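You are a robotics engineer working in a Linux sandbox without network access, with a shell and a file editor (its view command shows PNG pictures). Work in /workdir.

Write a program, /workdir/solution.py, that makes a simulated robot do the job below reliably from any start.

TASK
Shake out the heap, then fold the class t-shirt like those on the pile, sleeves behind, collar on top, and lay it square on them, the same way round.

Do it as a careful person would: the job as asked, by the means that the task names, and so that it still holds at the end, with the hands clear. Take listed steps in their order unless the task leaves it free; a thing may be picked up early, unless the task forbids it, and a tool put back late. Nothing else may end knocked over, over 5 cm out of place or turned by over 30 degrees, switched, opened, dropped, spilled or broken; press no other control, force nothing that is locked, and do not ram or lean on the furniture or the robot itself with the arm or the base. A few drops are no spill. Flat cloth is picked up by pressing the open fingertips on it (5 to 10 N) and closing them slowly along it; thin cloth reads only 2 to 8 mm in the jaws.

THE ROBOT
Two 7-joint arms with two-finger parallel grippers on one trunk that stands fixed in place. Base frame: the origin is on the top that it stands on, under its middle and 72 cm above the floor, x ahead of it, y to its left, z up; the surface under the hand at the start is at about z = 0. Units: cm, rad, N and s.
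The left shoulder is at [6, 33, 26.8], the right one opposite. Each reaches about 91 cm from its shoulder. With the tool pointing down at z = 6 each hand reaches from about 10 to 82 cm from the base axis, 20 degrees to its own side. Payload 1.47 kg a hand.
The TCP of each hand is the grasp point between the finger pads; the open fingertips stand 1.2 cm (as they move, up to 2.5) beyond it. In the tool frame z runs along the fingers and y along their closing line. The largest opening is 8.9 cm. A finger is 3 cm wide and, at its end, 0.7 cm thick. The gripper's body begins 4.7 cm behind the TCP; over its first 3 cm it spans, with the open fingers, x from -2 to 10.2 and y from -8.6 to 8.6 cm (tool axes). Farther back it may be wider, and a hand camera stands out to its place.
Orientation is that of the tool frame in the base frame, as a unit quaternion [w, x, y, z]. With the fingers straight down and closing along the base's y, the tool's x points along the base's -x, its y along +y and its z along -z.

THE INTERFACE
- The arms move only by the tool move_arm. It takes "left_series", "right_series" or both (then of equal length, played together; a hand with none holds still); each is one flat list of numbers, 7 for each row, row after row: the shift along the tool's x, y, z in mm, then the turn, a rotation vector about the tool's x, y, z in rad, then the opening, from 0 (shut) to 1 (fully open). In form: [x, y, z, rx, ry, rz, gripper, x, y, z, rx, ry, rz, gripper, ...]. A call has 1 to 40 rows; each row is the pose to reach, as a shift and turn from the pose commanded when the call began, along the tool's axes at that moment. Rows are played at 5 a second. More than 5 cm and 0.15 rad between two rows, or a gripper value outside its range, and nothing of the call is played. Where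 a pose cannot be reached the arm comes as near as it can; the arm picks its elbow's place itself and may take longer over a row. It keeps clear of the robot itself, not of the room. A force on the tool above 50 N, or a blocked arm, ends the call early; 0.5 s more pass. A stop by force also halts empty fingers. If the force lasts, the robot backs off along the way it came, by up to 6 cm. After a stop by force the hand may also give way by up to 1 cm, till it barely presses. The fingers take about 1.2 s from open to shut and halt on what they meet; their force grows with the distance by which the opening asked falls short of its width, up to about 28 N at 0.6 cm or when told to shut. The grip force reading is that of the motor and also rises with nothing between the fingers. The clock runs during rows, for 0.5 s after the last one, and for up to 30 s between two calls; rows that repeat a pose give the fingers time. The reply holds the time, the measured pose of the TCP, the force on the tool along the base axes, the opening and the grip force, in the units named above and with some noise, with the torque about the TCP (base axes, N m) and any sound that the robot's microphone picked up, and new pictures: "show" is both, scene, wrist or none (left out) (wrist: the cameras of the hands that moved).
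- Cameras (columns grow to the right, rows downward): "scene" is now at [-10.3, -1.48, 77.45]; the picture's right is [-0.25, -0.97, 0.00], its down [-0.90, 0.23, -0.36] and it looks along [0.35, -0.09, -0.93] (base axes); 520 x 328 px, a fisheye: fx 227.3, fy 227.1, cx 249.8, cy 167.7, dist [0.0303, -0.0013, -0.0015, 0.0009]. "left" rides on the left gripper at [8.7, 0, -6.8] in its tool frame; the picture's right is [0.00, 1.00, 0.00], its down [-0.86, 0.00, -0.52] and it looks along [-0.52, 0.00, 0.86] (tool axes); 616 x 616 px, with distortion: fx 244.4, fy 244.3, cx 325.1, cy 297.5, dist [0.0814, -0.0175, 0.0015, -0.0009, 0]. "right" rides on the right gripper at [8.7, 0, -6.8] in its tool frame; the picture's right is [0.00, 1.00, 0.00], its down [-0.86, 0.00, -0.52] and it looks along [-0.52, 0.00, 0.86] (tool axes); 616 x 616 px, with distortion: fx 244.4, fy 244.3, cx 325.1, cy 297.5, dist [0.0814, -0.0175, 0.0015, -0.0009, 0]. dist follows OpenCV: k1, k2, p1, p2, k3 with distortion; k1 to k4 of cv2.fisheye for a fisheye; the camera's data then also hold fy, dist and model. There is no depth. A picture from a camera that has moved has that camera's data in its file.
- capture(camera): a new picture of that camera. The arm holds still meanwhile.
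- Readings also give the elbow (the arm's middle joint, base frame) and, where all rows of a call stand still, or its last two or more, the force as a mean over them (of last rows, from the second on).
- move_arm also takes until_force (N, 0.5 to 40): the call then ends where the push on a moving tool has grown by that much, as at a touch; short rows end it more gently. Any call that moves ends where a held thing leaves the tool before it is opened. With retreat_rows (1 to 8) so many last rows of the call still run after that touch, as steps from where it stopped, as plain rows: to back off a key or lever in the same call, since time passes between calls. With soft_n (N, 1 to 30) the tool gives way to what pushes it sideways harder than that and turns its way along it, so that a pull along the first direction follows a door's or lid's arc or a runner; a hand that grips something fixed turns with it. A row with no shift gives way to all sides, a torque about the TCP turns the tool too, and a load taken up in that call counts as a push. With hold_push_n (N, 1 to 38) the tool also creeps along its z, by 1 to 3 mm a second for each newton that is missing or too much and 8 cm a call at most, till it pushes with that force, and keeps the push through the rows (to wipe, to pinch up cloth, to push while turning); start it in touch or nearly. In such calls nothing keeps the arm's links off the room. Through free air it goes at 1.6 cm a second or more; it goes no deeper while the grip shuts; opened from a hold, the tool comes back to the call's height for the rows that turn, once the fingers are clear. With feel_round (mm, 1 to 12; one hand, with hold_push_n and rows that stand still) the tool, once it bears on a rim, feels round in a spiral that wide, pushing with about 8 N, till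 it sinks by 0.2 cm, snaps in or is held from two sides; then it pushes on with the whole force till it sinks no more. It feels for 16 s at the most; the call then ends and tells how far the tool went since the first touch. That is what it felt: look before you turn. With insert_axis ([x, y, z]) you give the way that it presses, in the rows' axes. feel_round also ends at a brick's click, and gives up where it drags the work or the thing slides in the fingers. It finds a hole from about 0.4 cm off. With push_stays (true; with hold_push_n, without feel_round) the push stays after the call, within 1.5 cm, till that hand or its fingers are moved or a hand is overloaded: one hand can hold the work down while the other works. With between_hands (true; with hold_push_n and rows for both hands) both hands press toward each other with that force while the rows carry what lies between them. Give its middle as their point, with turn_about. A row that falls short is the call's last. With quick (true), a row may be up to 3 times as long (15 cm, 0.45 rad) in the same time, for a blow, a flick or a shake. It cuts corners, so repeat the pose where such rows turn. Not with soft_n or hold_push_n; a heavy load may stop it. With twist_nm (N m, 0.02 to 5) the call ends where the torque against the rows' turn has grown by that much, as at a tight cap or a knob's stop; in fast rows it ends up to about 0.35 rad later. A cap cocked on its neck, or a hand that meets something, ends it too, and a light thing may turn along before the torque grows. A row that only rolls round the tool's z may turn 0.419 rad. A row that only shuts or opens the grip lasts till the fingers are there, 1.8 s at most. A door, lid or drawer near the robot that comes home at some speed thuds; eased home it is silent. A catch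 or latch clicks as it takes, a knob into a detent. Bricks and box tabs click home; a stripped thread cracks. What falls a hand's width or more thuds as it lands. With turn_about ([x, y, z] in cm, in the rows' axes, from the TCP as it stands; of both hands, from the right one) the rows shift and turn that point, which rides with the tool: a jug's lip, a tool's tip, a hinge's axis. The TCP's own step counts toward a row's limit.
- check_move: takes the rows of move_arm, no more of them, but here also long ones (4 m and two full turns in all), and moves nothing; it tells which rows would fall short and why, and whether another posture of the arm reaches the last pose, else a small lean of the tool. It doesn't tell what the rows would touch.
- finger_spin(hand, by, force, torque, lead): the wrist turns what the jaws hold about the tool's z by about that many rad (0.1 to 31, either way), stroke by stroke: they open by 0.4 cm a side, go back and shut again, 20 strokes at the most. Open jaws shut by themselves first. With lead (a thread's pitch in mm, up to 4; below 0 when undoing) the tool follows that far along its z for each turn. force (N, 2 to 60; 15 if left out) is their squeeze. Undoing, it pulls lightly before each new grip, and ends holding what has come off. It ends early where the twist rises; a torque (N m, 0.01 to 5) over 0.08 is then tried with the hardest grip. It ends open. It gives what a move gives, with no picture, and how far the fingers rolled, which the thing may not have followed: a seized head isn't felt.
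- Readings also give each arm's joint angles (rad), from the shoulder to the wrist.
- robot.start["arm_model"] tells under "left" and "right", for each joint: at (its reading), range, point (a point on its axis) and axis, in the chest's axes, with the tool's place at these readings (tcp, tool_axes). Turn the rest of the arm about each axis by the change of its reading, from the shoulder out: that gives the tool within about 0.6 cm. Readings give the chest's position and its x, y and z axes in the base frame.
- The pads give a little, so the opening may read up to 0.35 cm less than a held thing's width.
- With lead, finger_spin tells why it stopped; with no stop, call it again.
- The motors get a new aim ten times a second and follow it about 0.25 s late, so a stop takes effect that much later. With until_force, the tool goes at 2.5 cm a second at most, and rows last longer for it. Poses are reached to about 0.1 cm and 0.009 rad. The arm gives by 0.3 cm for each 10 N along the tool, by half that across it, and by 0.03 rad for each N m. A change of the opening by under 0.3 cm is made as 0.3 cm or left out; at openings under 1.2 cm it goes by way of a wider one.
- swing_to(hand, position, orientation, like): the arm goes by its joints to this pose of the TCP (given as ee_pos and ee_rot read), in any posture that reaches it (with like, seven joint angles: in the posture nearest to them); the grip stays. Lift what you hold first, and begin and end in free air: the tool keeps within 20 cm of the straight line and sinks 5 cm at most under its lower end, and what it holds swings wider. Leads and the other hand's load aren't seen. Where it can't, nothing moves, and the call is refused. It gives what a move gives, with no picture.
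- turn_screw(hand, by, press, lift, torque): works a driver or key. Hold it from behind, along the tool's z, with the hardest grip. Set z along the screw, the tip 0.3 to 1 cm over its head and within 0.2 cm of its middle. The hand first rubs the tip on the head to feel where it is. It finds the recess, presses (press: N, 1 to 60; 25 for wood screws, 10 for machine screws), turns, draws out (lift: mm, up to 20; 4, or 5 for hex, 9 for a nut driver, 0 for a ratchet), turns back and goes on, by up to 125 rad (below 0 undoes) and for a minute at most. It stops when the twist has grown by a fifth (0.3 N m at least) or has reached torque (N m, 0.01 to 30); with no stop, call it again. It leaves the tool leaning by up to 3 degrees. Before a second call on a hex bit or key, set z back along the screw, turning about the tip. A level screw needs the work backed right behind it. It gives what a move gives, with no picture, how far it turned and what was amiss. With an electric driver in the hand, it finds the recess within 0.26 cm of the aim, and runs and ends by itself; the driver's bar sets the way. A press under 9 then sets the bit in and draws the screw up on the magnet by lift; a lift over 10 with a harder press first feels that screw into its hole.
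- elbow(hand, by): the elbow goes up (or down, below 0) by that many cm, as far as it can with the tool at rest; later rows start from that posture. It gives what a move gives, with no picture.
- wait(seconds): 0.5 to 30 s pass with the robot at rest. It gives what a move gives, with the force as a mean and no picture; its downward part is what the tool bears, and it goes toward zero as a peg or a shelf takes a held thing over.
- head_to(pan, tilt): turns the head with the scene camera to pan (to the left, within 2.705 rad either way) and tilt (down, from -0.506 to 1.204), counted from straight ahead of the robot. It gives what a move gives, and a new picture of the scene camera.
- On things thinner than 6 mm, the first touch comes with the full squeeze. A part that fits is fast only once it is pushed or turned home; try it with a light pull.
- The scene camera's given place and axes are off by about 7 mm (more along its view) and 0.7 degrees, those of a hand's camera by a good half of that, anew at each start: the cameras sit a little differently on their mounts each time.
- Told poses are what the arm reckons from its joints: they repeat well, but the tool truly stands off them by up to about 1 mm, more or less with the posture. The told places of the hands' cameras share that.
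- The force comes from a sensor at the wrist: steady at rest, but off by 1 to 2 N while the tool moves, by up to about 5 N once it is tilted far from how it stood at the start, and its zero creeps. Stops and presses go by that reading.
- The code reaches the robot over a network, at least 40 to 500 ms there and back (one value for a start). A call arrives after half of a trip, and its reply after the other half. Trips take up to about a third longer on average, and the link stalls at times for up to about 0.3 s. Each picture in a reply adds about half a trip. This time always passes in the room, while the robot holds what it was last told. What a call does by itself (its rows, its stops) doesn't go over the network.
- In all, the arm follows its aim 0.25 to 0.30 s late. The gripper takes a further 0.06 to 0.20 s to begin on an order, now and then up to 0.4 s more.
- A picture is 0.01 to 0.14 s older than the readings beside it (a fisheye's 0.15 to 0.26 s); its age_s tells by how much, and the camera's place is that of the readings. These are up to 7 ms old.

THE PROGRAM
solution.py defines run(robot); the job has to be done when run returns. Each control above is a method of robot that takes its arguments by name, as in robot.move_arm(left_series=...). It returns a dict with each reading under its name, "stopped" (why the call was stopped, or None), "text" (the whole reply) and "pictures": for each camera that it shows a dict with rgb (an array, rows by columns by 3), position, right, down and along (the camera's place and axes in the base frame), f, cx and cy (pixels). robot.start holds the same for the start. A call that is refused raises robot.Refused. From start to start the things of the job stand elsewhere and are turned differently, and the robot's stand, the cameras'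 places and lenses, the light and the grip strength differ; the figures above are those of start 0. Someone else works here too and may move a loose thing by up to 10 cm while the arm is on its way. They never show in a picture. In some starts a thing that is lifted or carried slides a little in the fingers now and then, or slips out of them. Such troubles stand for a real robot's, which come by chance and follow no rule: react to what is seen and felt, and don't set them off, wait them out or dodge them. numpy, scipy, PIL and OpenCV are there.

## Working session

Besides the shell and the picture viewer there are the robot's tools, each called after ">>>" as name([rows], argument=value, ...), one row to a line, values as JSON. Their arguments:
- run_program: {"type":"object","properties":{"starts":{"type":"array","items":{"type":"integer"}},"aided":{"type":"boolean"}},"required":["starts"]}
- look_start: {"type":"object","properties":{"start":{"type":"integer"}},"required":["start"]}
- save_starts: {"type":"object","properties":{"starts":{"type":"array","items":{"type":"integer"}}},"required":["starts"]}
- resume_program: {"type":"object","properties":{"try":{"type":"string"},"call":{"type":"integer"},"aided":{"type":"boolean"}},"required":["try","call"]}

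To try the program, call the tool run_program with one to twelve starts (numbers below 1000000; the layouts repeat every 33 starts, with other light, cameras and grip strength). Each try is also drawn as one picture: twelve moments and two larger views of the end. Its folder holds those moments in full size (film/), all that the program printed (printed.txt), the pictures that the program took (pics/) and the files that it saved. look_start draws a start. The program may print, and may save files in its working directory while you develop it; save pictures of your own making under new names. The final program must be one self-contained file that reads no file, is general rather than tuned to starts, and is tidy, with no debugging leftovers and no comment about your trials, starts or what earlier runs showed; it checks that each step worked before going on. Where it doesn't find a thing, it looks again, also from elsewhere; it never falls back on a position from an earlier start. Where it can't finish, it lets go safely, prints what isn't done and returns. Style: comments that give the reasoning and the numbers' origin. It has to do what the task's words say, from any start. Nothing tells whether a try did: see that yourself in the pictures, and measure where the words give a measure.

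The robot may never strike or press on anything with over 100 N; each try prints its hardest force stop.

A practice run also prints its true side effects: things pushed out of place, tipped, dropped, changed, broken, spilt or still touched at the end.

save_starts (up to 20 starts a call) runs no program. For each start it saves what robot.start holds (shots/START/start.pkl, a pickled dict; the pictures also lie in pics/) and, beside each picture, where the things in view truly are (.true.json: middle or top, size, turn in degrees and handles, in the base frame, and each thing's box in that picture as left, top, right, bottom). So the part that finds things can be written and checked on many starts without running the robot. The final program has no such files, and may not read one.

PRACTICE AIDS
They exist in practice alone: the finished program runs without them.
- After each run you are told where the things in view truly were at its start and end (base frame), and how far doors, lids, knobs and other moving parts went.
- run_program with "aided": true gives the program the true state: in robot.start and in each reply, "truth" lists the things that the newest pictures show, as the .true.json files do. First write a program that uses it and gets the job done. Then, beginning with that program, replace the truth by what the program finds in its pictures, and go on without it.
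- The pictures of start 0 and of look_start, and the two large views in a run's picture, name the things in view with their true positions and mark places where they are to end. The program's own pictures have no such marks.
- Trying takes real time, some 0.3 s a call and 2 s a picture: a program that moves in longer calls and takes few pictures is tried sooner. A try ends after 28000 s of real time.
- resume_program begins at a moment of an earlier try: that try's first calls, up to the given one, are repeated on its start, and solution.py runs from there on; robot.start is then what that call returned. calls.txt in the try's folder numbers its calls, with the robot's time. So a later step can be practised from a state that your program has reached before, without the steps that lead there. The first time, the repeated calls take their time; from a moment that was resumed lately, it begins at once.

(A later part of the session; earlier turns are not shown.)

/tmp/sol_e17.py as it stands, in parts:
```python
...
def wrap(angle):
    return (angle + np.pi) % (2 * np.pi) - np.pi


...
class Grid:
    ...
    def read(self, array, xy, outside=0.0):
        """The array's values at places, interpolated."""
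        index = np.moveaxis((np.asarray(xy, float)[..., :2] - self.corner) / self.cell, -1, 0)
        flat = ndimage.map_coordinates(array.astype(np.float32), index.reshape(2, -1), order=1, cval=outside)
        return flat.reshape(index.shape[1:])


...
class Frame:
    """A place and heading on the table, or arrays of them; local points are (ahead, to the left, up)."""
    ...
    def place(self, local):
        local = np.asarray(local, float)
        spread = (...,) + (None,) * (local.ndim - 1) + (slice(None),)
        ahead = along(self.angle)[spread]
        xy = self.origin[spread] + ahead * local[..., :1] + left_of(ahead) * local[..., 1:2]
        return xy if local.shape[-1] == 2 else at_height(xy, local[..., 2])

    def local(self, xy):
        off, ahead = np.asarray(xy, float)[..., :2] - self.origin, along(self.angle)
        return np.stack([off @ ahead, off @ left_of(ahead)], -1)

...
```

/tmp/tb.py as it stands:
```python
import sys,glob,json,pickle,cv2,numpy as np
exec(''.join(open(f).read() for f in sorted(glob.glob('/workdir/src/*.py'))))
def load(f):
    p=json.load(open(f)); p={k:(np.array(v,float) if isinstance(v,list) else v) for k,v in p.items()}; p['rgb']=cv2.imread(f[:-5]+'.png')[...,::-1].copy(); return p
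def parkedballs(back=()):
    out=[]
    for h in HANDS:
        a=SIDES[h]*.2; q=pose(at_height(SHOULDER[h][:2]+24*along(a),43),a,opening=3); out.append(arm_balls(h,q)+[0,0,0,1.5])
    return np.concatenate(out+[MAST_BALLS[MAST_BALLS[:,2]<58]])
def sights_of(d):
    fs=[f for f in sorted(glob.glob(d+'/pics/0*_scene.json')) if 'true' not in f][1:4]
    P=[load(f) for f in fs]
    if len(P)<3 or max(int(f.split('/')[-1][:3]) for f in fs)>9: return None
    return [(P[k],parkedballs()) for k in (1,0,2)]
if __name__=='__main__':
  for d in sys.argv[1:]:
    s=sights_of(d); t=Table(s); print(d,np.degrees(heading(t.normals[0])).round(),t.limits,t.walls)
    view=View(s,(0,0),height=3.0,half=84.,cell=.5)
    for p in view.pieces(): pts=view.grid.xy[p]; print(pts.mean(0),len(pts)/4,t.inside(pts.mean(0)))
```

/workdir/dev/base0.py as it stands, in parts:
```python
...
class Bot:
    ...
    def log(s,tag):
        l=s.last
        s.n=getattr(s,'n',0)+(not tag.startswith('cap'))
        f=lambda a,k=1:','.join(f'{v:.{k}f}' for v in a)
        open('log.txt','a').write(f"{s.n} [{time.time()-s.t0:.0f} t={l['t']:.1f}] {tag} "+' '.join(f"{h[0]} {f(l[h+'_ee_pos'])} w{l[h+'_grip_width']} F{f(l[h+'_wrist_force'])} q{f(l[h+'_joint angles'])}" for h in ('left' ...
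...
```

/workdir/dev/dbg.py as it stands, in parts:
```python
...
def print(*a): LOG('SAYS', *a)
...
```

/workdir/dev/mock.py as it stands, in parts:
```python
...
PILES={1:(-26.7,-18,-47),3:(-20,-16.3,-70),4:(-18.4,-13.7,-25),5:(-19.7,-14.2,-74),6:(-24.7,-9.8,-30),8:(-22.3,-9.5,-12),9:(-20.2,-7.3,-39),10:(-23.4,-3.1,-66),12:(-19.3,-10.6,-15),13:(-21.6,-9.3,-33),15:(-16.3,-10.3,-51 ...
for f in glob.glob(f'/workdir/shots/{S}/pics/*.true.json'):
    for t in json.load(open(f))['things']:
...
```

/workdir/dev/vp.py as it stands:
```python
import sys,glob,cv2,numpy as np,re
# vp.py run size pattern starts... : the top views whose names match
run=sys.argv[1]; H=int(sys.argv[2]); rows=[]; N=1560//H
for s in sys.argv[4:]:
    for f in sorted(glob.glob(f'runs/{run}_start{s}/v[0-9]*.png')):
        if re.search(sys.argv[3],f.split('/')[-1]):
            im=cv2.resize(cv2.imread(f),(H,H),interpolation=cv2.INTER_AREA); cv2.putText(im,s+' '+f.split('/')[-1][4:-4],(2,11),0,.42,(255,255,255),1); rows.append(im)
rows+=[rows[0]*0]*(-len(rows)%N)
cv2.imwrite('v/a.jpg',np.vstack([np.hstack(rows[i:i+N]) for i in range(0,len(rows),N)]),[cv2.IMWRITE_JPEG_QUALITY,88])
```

```bash
cd /workdir; cat dev/kin.py | head -40; cat > /tmp/sw.py <<'P'
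import sys,re; sys.path.insert(0,'/tmp')
from tb import *
R=re.compile(r'(\d+) \[.*?t=(\S+) .*?\] (\S+) L (\S+) w(\S+) F\S+ q(\S+) R (\S+) w(\S+) F\S+ q(\S+)')
for f in sorted(glob.glob('runs/029_*/log.txt')+glob.glob('runs/03[01]_*/log.txt')):
    L=[m for m in map(R.match,open(f)) if m]
    for a,b in zip(L,L[1:]):
        if b[3].startswith('swing'):
            held=[float(a[k])<1.5 for k in (5,8)]
            if not any(held): continue
            for h,k in (('left',6),('right',9)):
                d=np.array(eval(b[k]))-eval(a[k])
                if np.abs(d).max()>.14 and float(a[k-1])<1.5:
                    nxt=next((m[3] for m in L[L.index(b):] if not m[3].startswith(('swing','set_el'))),'')
                    print(f[5:-8],b[1],nxt[:16],h[0],'both' if all(held) else 'one',a[k-2],'q',a[k],'d',d.round(1),'dt %.1f'%(float(b[2])-float(a[2])))
P
python3 /tmp/sw.py
```

```text
import numpy as np, pickle
from base0 import *
class Arm:
    def __init__(s,m,chest=(0,0,26.8)):
        s.at=np.array(m['at']); s.lim=np.array(m['range']); s.pt=np.array(m['point'])+chest
        s.ax=np.array([unit(a) for a in m['axis']]); s.tcp=np.array(m['tcp'])+chest; s.R=np.array(m['tool_axes']).T
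    def fk(s,q):
        R=np.eye(3); t=np.zeros(3); P=[];A=[]
        for p,a,d in zip(s.pt,s.ax,np.asarray(q)-s.at):
            P.append(R@p+t); A.append(R@a)
            K=np.array([[0,-a[2],a[1]],[a[2],0,-a[0]],[-a[1],a[0],0]])
            r=np.eye(3)+np.sin(d)*K+(1-np.cos(d))*K@K
            t=t+R@(p-r@p); R=R@r
        return R@s.tcp+t,R@s.R,np.array(P),np.array(A)
    def ik(s,p,R,q,it=60):
        q=np.array(q,float)
        for i in range(it):
            t,r,P,A=s.fk(q)
            e=np.r_[(p-t)/30,Rot.from_matrix(R@r.T).as_rotvec()]
            if np.linalg.norm(e)<1e-3: break
            J=np.r_[np.cross(A,t-P).T/30,A.T]
            dq=J.T@np.linalg.solve(J@J.T+1e-3*np.eye(6),e)
            dq*=min(1,0.3/np.abs(dq).max())
            q=np.clip(q+dq,s.lim[:,0],s.lim[:,1])
        return q,np.linalg.norm(e)
d=pickle.load(open('/workdir/shots/1/start.pkl','rb'))
arms={h:Arm(d['arm_model'][h]) for h in ('left','right')}
if __name__=='__main__':
    np.set_printoptions(precision=2,suppress=True)
    for h in arms:
        t,r,P,A=arms[h].fk(np.zeros(7)); print(h,t,'\n',r,'\n',np.c_[P,A])
        print(arms[h].lim.T)
    print(arms['right'].fk([0.764, 0.11, 0.335, 2.546, -0.072, 0.494, -1.981])[:2])
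    print(arms['left'].fk([1.194, -0.529, -1.712, 2.304, 0.866, 1.89, -2.234])[:2])
029_start132 108 lay_down<spread l both -57.7,40.3,40.0,-3.2,-0.3,0.0 q 2.6,0.5,1.0,1.1,-0.5,1.4,0.2 d [ 0.4 -0.1 -0.7  0.   0.4  0.  -0.1] dt 1.7
029_start132 165 tuck_under<fold_ r both -22.5,-2.8,20.2,4.3,0.0,0.0 q 2.2,-0.2,0.2,2.2,0.0,1.1,-1.9 d [-0.7 -0.1  0.6  0.   0.2  0.  -0.2] dt 1.8
029_start134 48 draw_out<take_di l one -44.1,7.7,48.8,-5.2,-0.3,-0.2 q 1.9,0.3,1.1,1.1,-0.4,1.6,-2.3 d [ 0.7 -0.2 -1.   0.   0.3 -0.1 -0.2] dt 2.0
029_start134 114 stretch<lay_down r both -61.4,3.6,40.1,4.6,-0.5,0.5 q 2.8,0.5,-0.1,1.1,-0.1,0.9,-1.9 d [ 0.1  0.  -0.2  0.   0.1  0.  -0.1] dt 1.2
029_start134 119 lay_down<spread r both -68.0,1.2,36.4,4.6,-0.5,0.4 q 2.6,1.0,0.8,0.4,-0.9,1.2,-1.7 d [ 0.2 -0.1 -1.1  0.1  0.9 -0.1 -0.2] dt 2.2
029_start134 152 lay_down<lay_by_ l both -45.2,28.1,44.3,-1.8,-0.2,-0.0 q 2.0,0.1,1.1,1.3,-0.1,1.6,1.3 d [ 1.   0.  -1.   0.   0.1  0.   0. ] dt 2.1
029_start137 160 stretch<lay_down l both 4.2,-10.2,40.0,-0.7,-0.0,-0.0 q 0.7,-0.2,0.8,1.6,0.1,1.7,0.8 d [ 0.9  0.1 -0.8  0.  -0.1  0.   0.1] dt 2.8
029_start137 180 lay_down<lay_by_ r both 44.7,10.2,44.3,-0.3,0.3,0.2 q 0.1,0.2,0.9,1.3,-0.2,1.4,1.3 d [ 0.7 -0.1 -0.9  0.   0.1 -0.1 -0.1] dt 1.9
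029_start139 103 tuck_under<fold_ r both -22.9,-2.3,20.0,4.3,0.0,0.0 q 2.1,-0.2,0.2,2.2,0.0,1.1,-2.0 d [-0.6  0.   0.6  0.   0.2  0.  -0.1] dt 1.7
029_start150 62 stretch<lay_down l both 2.8,-11.6,40.0,0.9,-0.0,-0.0 q 0.6,-0.1,1.0,1.5,0.1,1.7,2.5 d [ 0.9  0.  -0.9  0.  -0.1  0.   0. ] dt 2.1
029_start150 190 stretch<lay_down l both 2.8,-11.6,39.9,0.9,-0.0,0.0 q 0.2,-0.2,1.2,1.5,0.2,1.7,2.4 d [ 1.2  0.2 -1.   0.  -0.2  0.   0.1] dt 2.6
029_start150 433 lift_onto_pile<a l both -5.5,-16.6,30.9,-5.0,1.0,-0.5 q 1.8,0.2,0.6,1.8,-1.1,1.7,-2.5 d [ 0.2  0.  -0.2  0.   0.   0.   0. ] dt 1.3
029_start150 435 lift_onto_pile<a l both -10.2,-11.5,22.0,-5.1,0.7,-0.4 q 2.6,0.1,-0.3,2.1,-0.8,1.3,-2.5 d [-2.1 -0.7  1.9  0.   0.6 -0.3 -0.4] dt 3.5
029_start154 96 stretch<lay_down l both 2.6,-10.4,40.0,-0.7,-0.0,-0.0 q 0.6,-0.2,0.9,1.6,0.2,1.7,0.8 d [ 1.   0.1 -0.9  0.  -0.2  0.   0.1] dt 1.9
029_start157 27 touch_down<heigh r one -25.0,-7.9,10.2,0.0,0.0,0.0 q 1.3,-0.2,1.2,2.4,0.3,0.8,2.2 d [ 1.1  0.1 -1.1  0.1 -0.3  0.   0.3] dt 2.3
029_start157 247 draw_out<take_di r one 25.3,9.5,49.0,-1.6,0.0,0.1 q 0.3,0.1,1.0,1.1,-0.1,1.8,2.8 d [ 0.8  0.  -0.9  0.   0.1  0.   0. ] dt 2.1
030_start133 71 lift_onto_pile<r l both -12.6,-23.8,29.6,-5.1,0.8,-0.8 q 2.0,0.3,0.3,1.8,-1.3,1.4,-2.3 d [-1.8 -1.2  1.3  0.1  1.  -0.6 -0.5] dt 3.3
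030_start145 79 lift_onto_pile<r l both -6.6,-11.6,29.8,-4.7,1.0,-0.4 q 1.6,0.2,0.8,1.9,-1.1,1.8,-2.1 d [-1.2 -0.8  0.9  0.   0.6 -0.4 -0.4] dt 2.2
030_start157 27 touch_down<heigh r one -25.0,-8.1,10.3,0.0,-0.0,-0.0 q 1.4,-0.2,1.0,2.4,0.2,0.8,2.3 d [ 0.9  0.1 -0.9  0.1 -0.2  0.   0.1] dt 2.1
030_start157 83 lift_onto_pile<r l both -10.3,-8.7,29.5,-5.1,0.8,-0.4 q 1.4,0.2,1.1,1.8,-0.9,1.8,-2.5 d [-0.9 -0.6  0.6  0.1  0.4 -0.4 -0.4] dt 2.0
031_start168 62 stretch<lay_down l both 3.9,-10.1,40.1,0.9,0.0,-0.0 q 0.7,-0.2,0.8,1.6,0.1,1.7,2.4 d [ 0.9  0.1 -0.7  0.  -0.1  0.   0.1] dt 2.1
031_start174 66 stretch<lay_down l both 5.4,-10.8,39.9,0.9,0.0,0.0 q 0.5,-0.2,1.0,1.6,0.1,1.7,2.4 d [ 1.   0.1 -0.9  0.  -0.1  0.   0.1] dt 1.9
031_start174 100 lay_down<lay_by_ r both 44.2,11.8,44.4,-0.3,0.3,0.3 q 0.1,0.2,1.0,1.3,-0.2,1.3,1.3 d [ 0.7 -0.1 -1.   0.   0.2  0.  -0.2] dt 1.9
031_start174 208 follow<travel r one -20.5,-6.2,9.7,3.1,0.0,-0.0 q 2.3,-0.1,0.1,2.5,0.0,0.8,-0.8 d [-0.8 -0.1  0.8  0.   0.3  0.  -0.2] dt 1.9
031_start174 306 stretch<lay_down l both 4.3,-9.8,40.1,0.9,-0.0,-0.0 q 0.4,-0.3,1.0,1.6,0.2,1.7,2.3 d [ 1.1  0.2 -0.9  0.  -0.2  0.   0.2] dt 1.9
031_start174 377 stretch<lay_down l both 4.0,-9.7,40.0,0.9,-0.0,0.0 q 0.4,-0.3,1.0,1.6,0.2,1.7,2.3 d [ 1.2  0.2 -0.9  0.  -0.2  0.   0.2] dt 2.1
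031_start174 503 lift_onto_pile<a l both -5.1,-11.4,31.7,-4.7,1.1,-0.2 q 2.0,0.3,0.4,1.7,-1.0,1.9,-2.2 d [-1.  -0.3  1.2  0.  -0.1  0.  -0.3] dt 2.1
031_start174 550 follow<travel r one -20.0,-7.1,9.1,3.1,-0.0,0.0 q 2.2,-0.2,0.2,2.6,0.0,0.7,-0.8 d [-0.7  0.   0.6  0.   0.3  0.1 -0.2] dt 1.7
031_start177 121 lay_down<lay_by_ r both 44.7,10.3,44.3,-0.3,0.2,0.3 q 0.1,0.2,0.9,1.3,-0.2,1.4,1.3 d [ 0.7 -0.1 -0.9  0.   0.2  0.  -0.1] dt 1.8
031_start179 54 lay_down<spread l both -56.9,40.2,39.8,-4.8,-0.3,0.0 q 2.7,0.5,0.9,1.1,-0.4,1.4,-1.3 d [ 0.3 -0.2 -0.6  0.   0.3  0.  -0.2] dt 1.7
031_start181 195 draw_out<take_of r one 17.8,5.8,49.0,-1.4,-0.0,-0.0 q 0.2,-0.1,1.0,1.2,0.1,2.0,2.6 d [ 0.9  0.1 -0.8  0.  -0.1  0.   0. ] dt 2.1
031_start181 285 stretch<lay_down l both 13.8,-4.8,44.3,-0.6,0.0,-0.0 q 0.4,-0.3,0.7,1.5,0.2,1.8,0.5 d [ 0.9  0.1 -0.7  0.  -0.2  0.   0.2] dt 1.8
031_start181 301 stretch<lay_down r both 3.4,18.0,40.0,0.6,-0.0,0.1 q 0.6,0.3,1.3,1.3,-0.3,1.6,1.2 d [ 1.  -0.2 -1.3  0.1  0.3  0.  -0.2] dt 3.1
031_start184 42 draw_out<take_di r one 23.9,10.3,49.1,-1.6,0.0,0.1 q 2.2,0.2,-1.2,1.1,0.2,1.9,2.6 d [-1.  -0.1  1.1  0.  -0.2  0.   0.1] dt 2.3
031_start184 55 draw_out<take_di l one 26.8,-12.5,49.1,1.0,0.1,-0.2 q 0.2,0.1,1.0,1.1,-0.1,1.7,2.2 d [ 0.9  0.  -0.9  0.   0.1  0.  -0.1] dt 2.0
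031_start184 253 lift_onto_pile<a l both -10.5,21.8,21.0,-4.6,0.0,0.1 q 2.5,-1.0,-0.0,2.7,0.1,1.4,-2.1 d [-0.3  0.   0.2  0.   0.1  0.1 -0.2] dt 1.1
031_start185 219 follow<travel r one -22.0,-10.0,9.7,3.1,0.0,0.0 q 2.3,-0.2,0.2,2.6,0.0,0.8,-0.7 d [-0.6 -0.1  0.6  0.   0.3  0.  -0.2] dt 1.7
031_start185 282 stretch<lay_down l both 45.0,23.9,39.8,0.5,-0.0,-0.0 q 1.2,-0.3,-0.8,1.7,-0.2,1.7,0.9 d [-1.   0.1  0.8  0.   0.2  0.  -0.2] dt 2.0
031_start185 415 stretch<lay_down l both 13.9,-7.6,44.4,-0.7,0.0,-0.0 q 0.4,-0.2,0.8,1.5,0.1,1.8,0.6 d [ 1.   0.1 -0.8  0.  -0.1  0.   0.1] dt 1.9
031_start189 75 stretch<lay_down l both 4.0,-10.2,39.9,0.9,0.0,0.0 q 0.6,-0.2,0.9,1.6,0.1,1.7,2.4 d [ 0.9  0.1 -0.8  0.  -0.1  0.   0.1] dt 2.1
031_start189 264 stretch<lay_down l both 4.1,-10.3,40.0,0.9,-0.0,-0.0 q 0.6,-0.2,0.9,1.6,0.1,1.7,2.4 d [ 1.   0.1 -0.8  0.  -0.1  0.   0.1] dt 2.1
031_start192 176 stretch<lay_down l both 12.3,-9.1,44.3,-0.8,0.0,-0.0 q 0.2,-0.2,1.1,1.4,0.2,1.8,0.5 d [ 1.2  0.1 -1.   0.  -0.2  0.   0.1] dt 2.6
031_start194 181 lift_onto_pile<a l both -11.1,21.2,21.0,-4.5,-0.1,-0.0 q 2.7,-1.1,-0.1,2.8,-0.1,1.4,-1.8 d [-0.4  0.   0.3  0.   0.3  0.  -0.3] dt 1.4
031_start194 197 follow<travel r one -20.3,-8.0,9.8,3.1,-0.0,0.0 q 2.2,-0.2,0.2,2.6,0.1,0.8,-0.8 d [-0.6 -0.1  0.6  0.   0.2  0.  -0.2] dt 1.8
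031_start194 386 lift_onto_pile<a l both -10.9,21.6,20.9,-4.5,0.0,0.1 q 2.7,-1.0,-0.2,2.7,-0.1,1.4,-1.8 d [-0.4  0.   0.4  0.   0.3  0.  -0.4] dt 1.4
031_start197 58 draw_out<take_di l one 26.8,-14.1,49.0,1.1,0.1,-0.2 q 0.3,0.2,1.0,1.1,-0.1,1.7,2.3 d [ 0.8 -0.1 -1.   0.   0.1  0.  -0.1] dt 2.1
```

```bash
cd /workdir; python3 dev/vp.py 031 260 'pile$|pile\.' 168 174 177 181 184 185 189 191 192 194 197
```

```text
(no output)
```

View /workdir/v/a.jpg

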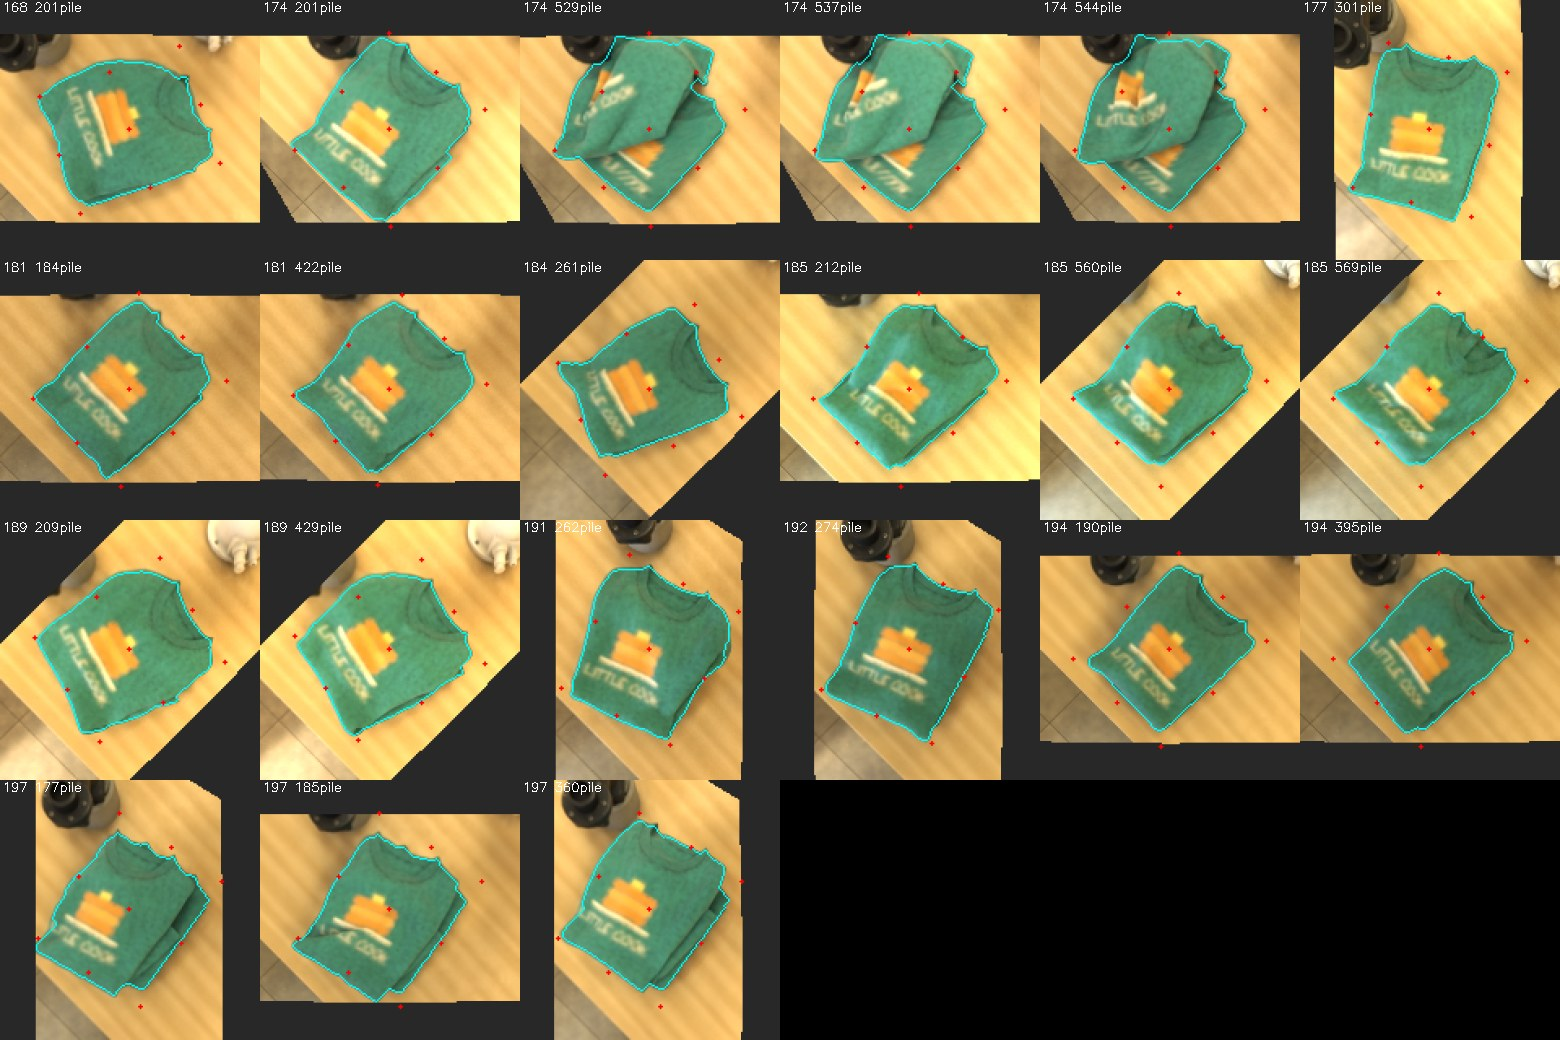

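```bash
cd /workdir; cat > /tmp/op2.py <<'P'
import sys,re,os; sys.path.insert(0,'/tmp')
from tb import *
for d in sorted(glob.glob('runs/029_*')+glob.glob('runs/031_*')):
    L=open(d+'/log.txt').read()
    if 'ONPILE' not in L: continue
    P=None
    for f in sorted(glob.glob(d+'/pics/*.true.json')):
        for t in json.load(open(f))['things']:
            if 'folded' in t['name'] and t.get('centre',t.get('middle'))[2]>5: P=t
    if P is None: print(d,'none'); continue
    T=Frame(P.get('centre',P.get('middle'))[:2],np.radians(P['yaw']+90))
    pile=None; first=True; lines=L.split('\n')
    for i,l in enumerate(lines):
        m=re.match(r'pile (\S+) (\S+) (\S+)',l)
        if m: pile=[eval(x) for x in m.groups()]; fr=Frame(pile[0],np.radians(pile[1])); first=True
        if 'room lifting' in l: opt=l.split()[3:]
        if l.startswith('   packet'): pk=l.split()
        if 'ONPILE' in l: on=l.split()
        m=re.search(r'END corners (\S+) own (\S+) neck (\S+)',l)
        if m and first:
            first=False
            c=T.local(fr.place(np.reshape(eval(m[1]),(-1,2)))); n=T.local(fr.place(eval(m[3])))
            c=c[np.argsort(c[:,0])]; fo=np.sort(c[:2,1]); co=np.sort(c[2:,1])
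            print(d[5:].replace('start',''),'err',T.local(fr.origin).round(1),'%.0f'%np.degrees(wrap(fr.angle-T.angle)),'pw',pile[2][1],'opt',opt[0],opt[1],'tw',pk[4].split(',')[1],'pr',pk[12].split(',')[1],'off',on[3],'| x %.1f %.1f'%(c[:2,0].mean(),n[0]),'fold y %.1f w %.1f collar y %.1f w %.1f neck %.1f'%(fo.mean(),np.ptp(fo),co.mean(),np.ptp(co),n[1]))
P
python3 /tmp/op2.py; grep -v 'truth' runs/031_start197/log.txt | grep -m1 -A22 'room lifting' | cut -c1-230
```

```text
runs/029_start132 none
runs/029_start133 none
runs/029_start134 none
runs/029_start137 none
runs/029_start139 none
runs/029_start143 none
runs/029_start145 none
runs/029_start150 none
runs/029_start154 none
runs/029_start162 none
runs/031_start168 none
runs/031_start174 none
runs/031_start177 none
runs/031_start181 none
runs/031_start184 none
runs/031_start185 none
runs/031_start189 none
runs/031_start191 none
runs/031_start192 none
runs/031_start194 none
runs/031_start197 none
   room lifting_ways lr 50 0.9 lean0 0.13
160 [2293 t=350.9 c=30] swing<set_elbow L -8.0,15.1,23.0,-0.0,0.0,-0.0 w3.0 F-0 q2.4,-0.9,-0.1,2.7,-0.1,1.4,2.3 R 29.5,-37.7,43.0,-0.2,-0.0,0.0 w3.0 F0 q-0.5,-0.7,0.1,1.9,0.1,1.9,-0.1  
161 [2296 t=352.4 c=30] set_elbow<set_elbows L -8.0,15.1,23.0,-0.0,0.0,-0.0 w3.0 F-0 q2.4,-0.9,-0.1,2.7,-0.1,1.4,2.3 R 29.6,-37.7,42.9,-0.2,-0.0,0.0 w3.0 F0 q-1.1,-0.8,0.4,1.9,0.3,2.0,-0.5  
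162 [2302 t=354.5 c=30] follow<travel L -8.5,17.8,29.0,-1.3,-0.0,0.0 w3.89 F0 q2.7,-1.0,-0.2,2.5,-0.2,1.6,1.2 R 23.3,-21.2,38.9,1.3,-0.0,-0.0 w3.92 F-0 q-0.5,-1.0,0.4,2.1,0.4,2.0,-1.4  
163 [2304 t=355.7 c=30] set_elbow<set_elbows L -8.5,17.8,29.0,-1.3,-0.0,-0.0 w3.89 F0 q2.4,-1.0,-0.1,2.5,-0.0,1.6,1.1 R 23.3,-21.3,38.9,1.3,-0.0,0.0 w3.92 F0 q-0.5,-1.0,0.4,2.1,0.4,2.0,-1.4  
164 [2310 t=358.2 c=30] follow<travel L -10.0,19.4,29.0,-2.9,0.0,-0.0 w4.75 F-0 q2.7,-1.0,-0.1,2.5,-0.1,1.6,-0.3 R 6.6,-12.0,33.8,3.0,0.0,-0.0 w4.99 F0 q0.3,-1.2,0.5,2.3,0.5,2.0,-2.3  
165 [2314 t=359.9 c=30] follow<travel L -11.2,21.0,29.0,-4.3,0.0,-0.0 w5.69 F-0 q2.7,-1.0,-0.1,2.5,-0.1,1.6,-1.6 R -8.6,-18.0,29.7,4.4,0.0,0.0 w5.8 F0 q1.4,-1.2,0.5,2.4,0.4,1.8,-2.8  
166 [2320 t=362.4 c=30] follow<travel L -12.7,23.8,9.1,-4.5,-0.0,0.1 w5.96 F0 q2.7,-0.8,-0.1,3.0,-0.0,1.0,-1.9 R -16.5,11.1,9.1,4.3,0.1,0.1 w5.83 F0 q0.2,-0.6,1.8,2.1,0.6,0.9,-2.6  
167 [2323 t=363.6 c=30] set_elbow<set_elbows L -12.6,23.8,9.1,-4.5,0.0,0.1 w5.96 F0 q2.7,-0.8,-0.1,3.0,-0.0,1.0,-1.9 R -16.5,11.2,9.1,4.3,0.1,0.1 w5.83 F0 q0.2,-0.9,1.7,2.1,0.9,1.0,-2.8  
168 [2331 t=364.8 c=30] follow<travel L -12.7,23.6,0.9,-4.5,-0.0,0.1 w5.96 F0 q2.7,-0.5,-0.2,3.1,0.0,0.5,-2.0 R -15.7,11.2,0.9,4.3,0.0,0.1 w5.83 F0 q0.1,-0.9,1.9,2.2,1.1,0.8,-3.0  
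169 [2450 t=370.7 c=30] pinch<lift_onto_pile L -12.8,23.5,0.5,-4.5,-0.0,0.1 w0.79 F6 q2.7,-0.4,-0.2,3.1,0.0,0.5,-2.0 R -15.6,11.6,0.2,4.3,0.0,0.1 w1.0 F7 q0.1,-0.9,1.9,2.2,1.1,0.8,-3.0  
170 [2471 t=371.8 c=30] pinch<lift_onto_pile L -12.5,23.5,3.8,-4.5,0.1,0.2 w0.79 F0 q2.7,-0.5,-0.2,3.0,0.0,0.8,-2.0 R -15.7,11.2,3.7,4.2,0.2,0.2 w1.0 F-1 q0.2,-1.0,1.8,2.1,0.9,0.9,-2.7  
   held 0.79,1.00
171 [2501 t=373.9 c=30] lift_onto_pile<attempt L -12.6,23.5,21.0,-4.5,0.1,0.1 w0.79 F-1 q2.7,-0.9,-0.1,2.7,-0.0,1.4,-1.8 R -15.7,11.2,21.0,4.3,0.2,0.1 w0.96 F-0 q0.3,-0.8,1.5,1.8,0.6,1.4,-2.7  
172 [2560 t=378.4 c=30] lift_onto_pile<attempt L -7.0,-11.1,30.8,-4.8,1.0,-0.4 w0.76 F-0 q2.4,0.1,0.0,1.9,-1.0,1.7,-2.3 R -14.1,-21.4,30.8,4.1,0.6,-0.3 w0.96 F-0 q1.0,-1.0,1.1,1.9,0.3,2.2,-2.4  
173 [2644 t=383.2 c=30] lift_onto_pile<attempt L -25.9,1.4,7.3,-4.8,0.3,-0.2 w0.76 F-0 q2.4,0.2,0.1,2.2,-0.4,0.9,-2.0 R -32.7,-9.1,7.2,4.1,0.3,-0.2 w0.96 F3 q0.5,-1.2,1.6,1.8,1.0,1.7,-2.2  
174 [2681 t=385.3 c=30] set_elbow<set_elbows L -25.9,1.4,7.2,-4.8,0.3,-0.2 w0.76 F-0 q2.4,0.2,0.1,2.2,-0.4,0.9,-2.0 R -32.7,-9.1,7.3,4.1,0.3,-0.2 w0.96 F2 q-0.4,-0.4,3.0,1.8,0.1,1.2,-1.6  
175 [2717 t=387.2 c=30] let_go<lift_onto_pile L -28.2,3.1,14.8,-4.9,0.3,-0.2 w5.96 F-0 q2.5,0.1,0.1,2.1,-0.4,1.1,-2.1 R -35.2,-7.6,14.6,4.1,0.3,-0.2 w5.96 F0 q-0.2,-0.5,2.7,1.6,0.2,1.5,-1.7  
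176 [2727 t=389.8 c=30] follow<travel L -16.7,25.1,43.0,-2.8,0.0,-0.0 w3.0 F-0 q2.3,-0.7,0.3,1.9,0.2,1.9,-0.3 R -29.2,-5.4,25.9,4.7,0.0,-0.0 w2.95 F-0 q-0.1,0.1,2.6,2.0,-0.1,1.3,-2.2  
   ONPILE t=390 off -1.5,1.1 ext 9.8,9.2 12.5,9.3 LW 22.4,18.5 w 16.6,18.3,18.9,18.5,18.7 rough 10
   END corners 9.9,9.6,-14.0,9.7,-13.7,-5.5,8.5,-6.5 own 2.7,1.4,1.4,-3.3,2.6,-3.1,0.8,0.3 neck 9.1,4.0 top 10.2
178 [2737 t=393.8 c=31] swing<set_elbow L -16.7,25.0,43.0,-2.8,0.0,-0.0 w3.0 F-0 q2.3,-0.7,0.3,1.9,0.2,1.9,-0.3 R -29.1,-5.4,25.9,4.7,0.0,-0.0 w2.95 F0 q2.4,-0.1,0.1,2.0,0.0,1.3,-2.2  
179 [2741 t=395.5 c=31] follow<travel L -16.7,25.0,43.0,-2.8,0.0,-0.0 w3.0 F-0 q2.3,-0.7,0.3,1.9,0.2,1.9,-0.3 R -21.9,-9.5,10.9,4.1,0.0,0.0 w7.0 F0 q2.3,-0.2,0.2,2.6,0.0,0.8,-1.7  
```

```bash
cd /workdir; ls runs/031_start197 | head -8; ls runs/031_start197/pics | head -12; ls runs/031_start197 | grep -v '^v'; python3 - <<'P'
import re
s=open('/tmp/op2.py').read()
i=s.index('    P=None'); j=s.index('    pile=None')
s=s[:i]+'''    TR={1:(-26.2,-18.1,-139),18:(-20.2,-10.5,-137),25:(-25.2,-8.1,-119),5:(-19.7,-14.2,-164),22:(-21.8,-6.2,-156),13:(-22.0,-9.8,-122),3:(-20,-16.3,-160),12:(-19.3,-10.6,-105),16:(-23.7,-7.3,-138),19:(-27.5,-9.4,-158),20:(-21.9,-10.3,-137),24:(-18.7,-12.5,-149),27:(-22.4,-6.2,-116),29:(-20.4,-8.1,-135),32:(-22.5,-9,-124)}
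    S=int(d.split('start')[1])%33; T=Frame(TR[S][:2],np.radians(TR[S][2]+90)) if S in TR else None
'''+s[j:]
s=s.replace("first=True\n        if 'room","first=True; T=T if S in TR else fr\n        if 'room")
open('/tmp/op2.py','w').write(s)
P
python3 /tmp/op2.py
```

```text
calls.txt
film
film.png
log.txt
pics
printed.txt
solution.py
state.pkl
000_left.json
000_left.png
000_right.json
000_right.png
000_scene.json
000_scene.png
002_scene.json
002_scene.png
003_scene.json
003_scene.png
004_scene.json
004_scene.png
calls.txt
film
film.png
log.txt
pics
printed.txt
solution.py
state.pkl
029_132 err [0. 0.] 0 pw 17.4 opt 14 0.9 tw 17.5 pr -0.8 off 0.2,-1.6 | x -10.1 10.3 fold y -0.6 w 15.4 collar y -0.2 w 18.3 neck 0.2
029_133 err [-0.1  0.2] 1 pw 17.6 opt 54 0.1 tw 17.1 pr -1.1 off -0.2,-0.3 | x -11.1 10.6 fold y 0.3 w 15.7 collar y 0.9 w 17.2 neck 0.7
029_134 err [0. 0.] 0 pw 17.8 opt 14 0.9 tw 17.0 pr -1.1 off -0.5,-1.7 | x -10.2 10.6 fold y -0.2 w 15.5 collar y 0.9 w 18.5 neck -0.5
029_137 err [0. 0.] 2 pw 17.5 opt 61 -0.3 tw 17.6 pr 0.3 off 0.1,3.2 | x -10.1 11.1 fold y 0.2 w 15.1 collar y 2.8 w 21.4 neck 2.6
029_139 err [0. 0.] 0 pw 17.4 opt 12 0.3 tw 17.5 pr -1.1 off -0.8,0.3 | x -10.0 11.0 fold y 0.2 w 16.4 collar y 1.1 w 17.5 neck 1.2
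029_143 err [0. 0.] 0 pw 18.0 opt 24 0.5 tw 17.9 pr -0.4 off 0.2,-1.3 | x -10.8 11.9 fold y -0.4 w 15.8 collar y -1.1 w 20.0 neck -0.6
029_145 err [0.4 0.3] 0 pw 17.4 opt 42 0.5 tw 13.7 pr -0.6 off 0.6,0.0 | x -9.6 11.2 fold y -0.2 w 13.8 collar y 1.1 w 17.2 neck 1.0
029_150 err [0.4 0.2] 0 pw 17.9 opt 54 0.2 tw 17.5 pr 0.3 off -0.8,0.4 | x -10.6 7.2 fold y 0.4 w 15.0 collar y 0.1 w 15.3 neck 2.0
029_154 err [-0.6  0.6] 1 pw 17.3 opt 50 0.7 tw 17.1 pr -0.7 off -0.7,0.8 | x -10.4 9.0 fold y 0.5 w 15.5 collar y 1.3 w 18.1 neck 0.5
029_162 err [0. 0.] 0 pw 17.2 opt 53 0.8 tw 19.7 pr -0.2 off -1.7,-0.0 | x -10.0 8.3 fold y 0.6 w 17.9 collar y -0.2 w 22.3 neck 0.2
031_168 err [0.2 0.7] -0 pw 17.5 opt 66 -0.7 tw 18.6 pr -0.6 off -0.0,1.3 | x -10.7 12.6 fold y 1.4 w 15.6 collar y 2.3 w 19.4 neck 1.5
031_174 err [0. 0.] 0 pw 17.6 opt 54 -0.3 tw 19.0 pr -1.2 off -0.7,0.8 | x -10.9 11.4 fold y -0.2 w 17.3 collar y 0.7 w 17.6 neck 0.7
031_174 err [0. 0.] 0 pw 17.6 opt 49 0.1 tw 16.3 pr 0.2 off 0.2,1.2 | x -9.9 12.0 fold y 6.3 w 3.5 collar y 5.6 w 8.9 neck 9.1
031_177 err [-0.3  0. ] 1 pw 18.0 opt 50 0.2 tw 16.7 pr -0.2 off -0.1,1.0 | x -12.0 10.7 fold y 0.5 w 16.0 collar y 1.1 w 17.4 neck 1.2
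031_181 err [0.3 0. ] 3 pw 17.3 opt 43 0.8 tw 17.3 pr -0.3 off 0.1,1.0 | x -11.1 11.8 fold y 0.4 w 16.3 collar y 1.4 w 17.1 neck 1.5
031_181 err [0.2 0.2] 1 pw 17.5 opt 54 0.9 tw 17.3 pr -0.8 off 0.5,0.8 | x -10.7 11.9 fold y 0.8 w 15.8 collar y 1.3 w 18.3 neck 1.9
031_184 err [-0.1  0. ] 1 pw 17.0 opt 51 0.2 tw 16.3 pr 0.9 off -0.5,1.5 | x -11.1 10.3 fold y 0.5 w 15.9 collar y 1.2 w 19.4 neck 1.2
031_185 err [-0.4  0.2] 2 pw 17.3 opt 54 0.5 tw 16.6 pr 1.3 off 1.0,1.5 | x -11.5 11.5 fold y 0.4 w 14.9 collar y 1.5 w 18.7 neck 1.8
031_185 err [-0.4  0.1] 2 pw 17.3 opt 50 0.9 tw 16.7 pr 1.4 off 0.4,1.6 | x -11.0 11.2 fold y 0.8 w 15.5 collar y 1.6 w 17.7 neck 1.8
031_189 err [0.2 0.3] 1 pw 17.4 opt 62 -0.2 tw 16.7 pr -0.1 off -0.5,0.7 | x -11.3 11.5 fold y 0.6 w 16.1 collar y 1.4 w 19.2 neck 0.6
031_189 err [0.2 0.3] 0 pw 17.4 opt 62 -0.1 tw 16.4 pr -0.2 off -0.5,1.2 | x -10.8 11.3 fold y -0.1 w 16.0 collar y 2.9 w 19.4 neck 1.7
031_191 err [0. 0.] 0 pw 17.4 opt 38 1.1 tw 18.9 pr 0.1 off 0.1,0.9 | x -11.1 11.2 fold y -0.7 w 16.3 collar y 1.4 w 20.6 neck 1.1
031_192 err [-0.6  0.5] -1 pw 17.7 opt 42 0.9 tw 17.3 pr -0.2 off 0.3,0.2 | x -12.2 10.6 fold y 0.5 w 16.8 collar y 0.4 w 17.9 neck 0.6
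031_194 err [-0.1  0.2] 0 pw 17.1 opt 50 -0.4 tw 15.8 pr 0.5 off 0.6,0.2 | x -10.2 10.9 fold y 0.4 w 15.9 collar y 0.3 w 17.6 neck 0.2
031_194 err [-0.1  0.2] 0 pw 17.1 opt 50 -0.3 tw 16.3 pr 0.2 off 0.1,-0.3 | x -11.2 10.9 fold y 0.9 w 14.0 collar y -0.2 w 16.7 neck -1.7
031_197 err [-0.   0.6] 0 pw 17.2 opt 50 0.9 tw 17.0 pr -0.9 off -1.5,1.1 | x -13.9 9.0 fold y 2.6 w 15.2 collar y 2.2 w 16.1 neck 4.6
031_197 err [-0.1  0.5] 0 pw 17.3 opt 50 0.8 tw 17.1 pr -1.0 off 0.8,1.1 | x -11.6 11.7 fold y 1.9 w 15.6 collar y 2.2 w 16.3 neck 3.3
```

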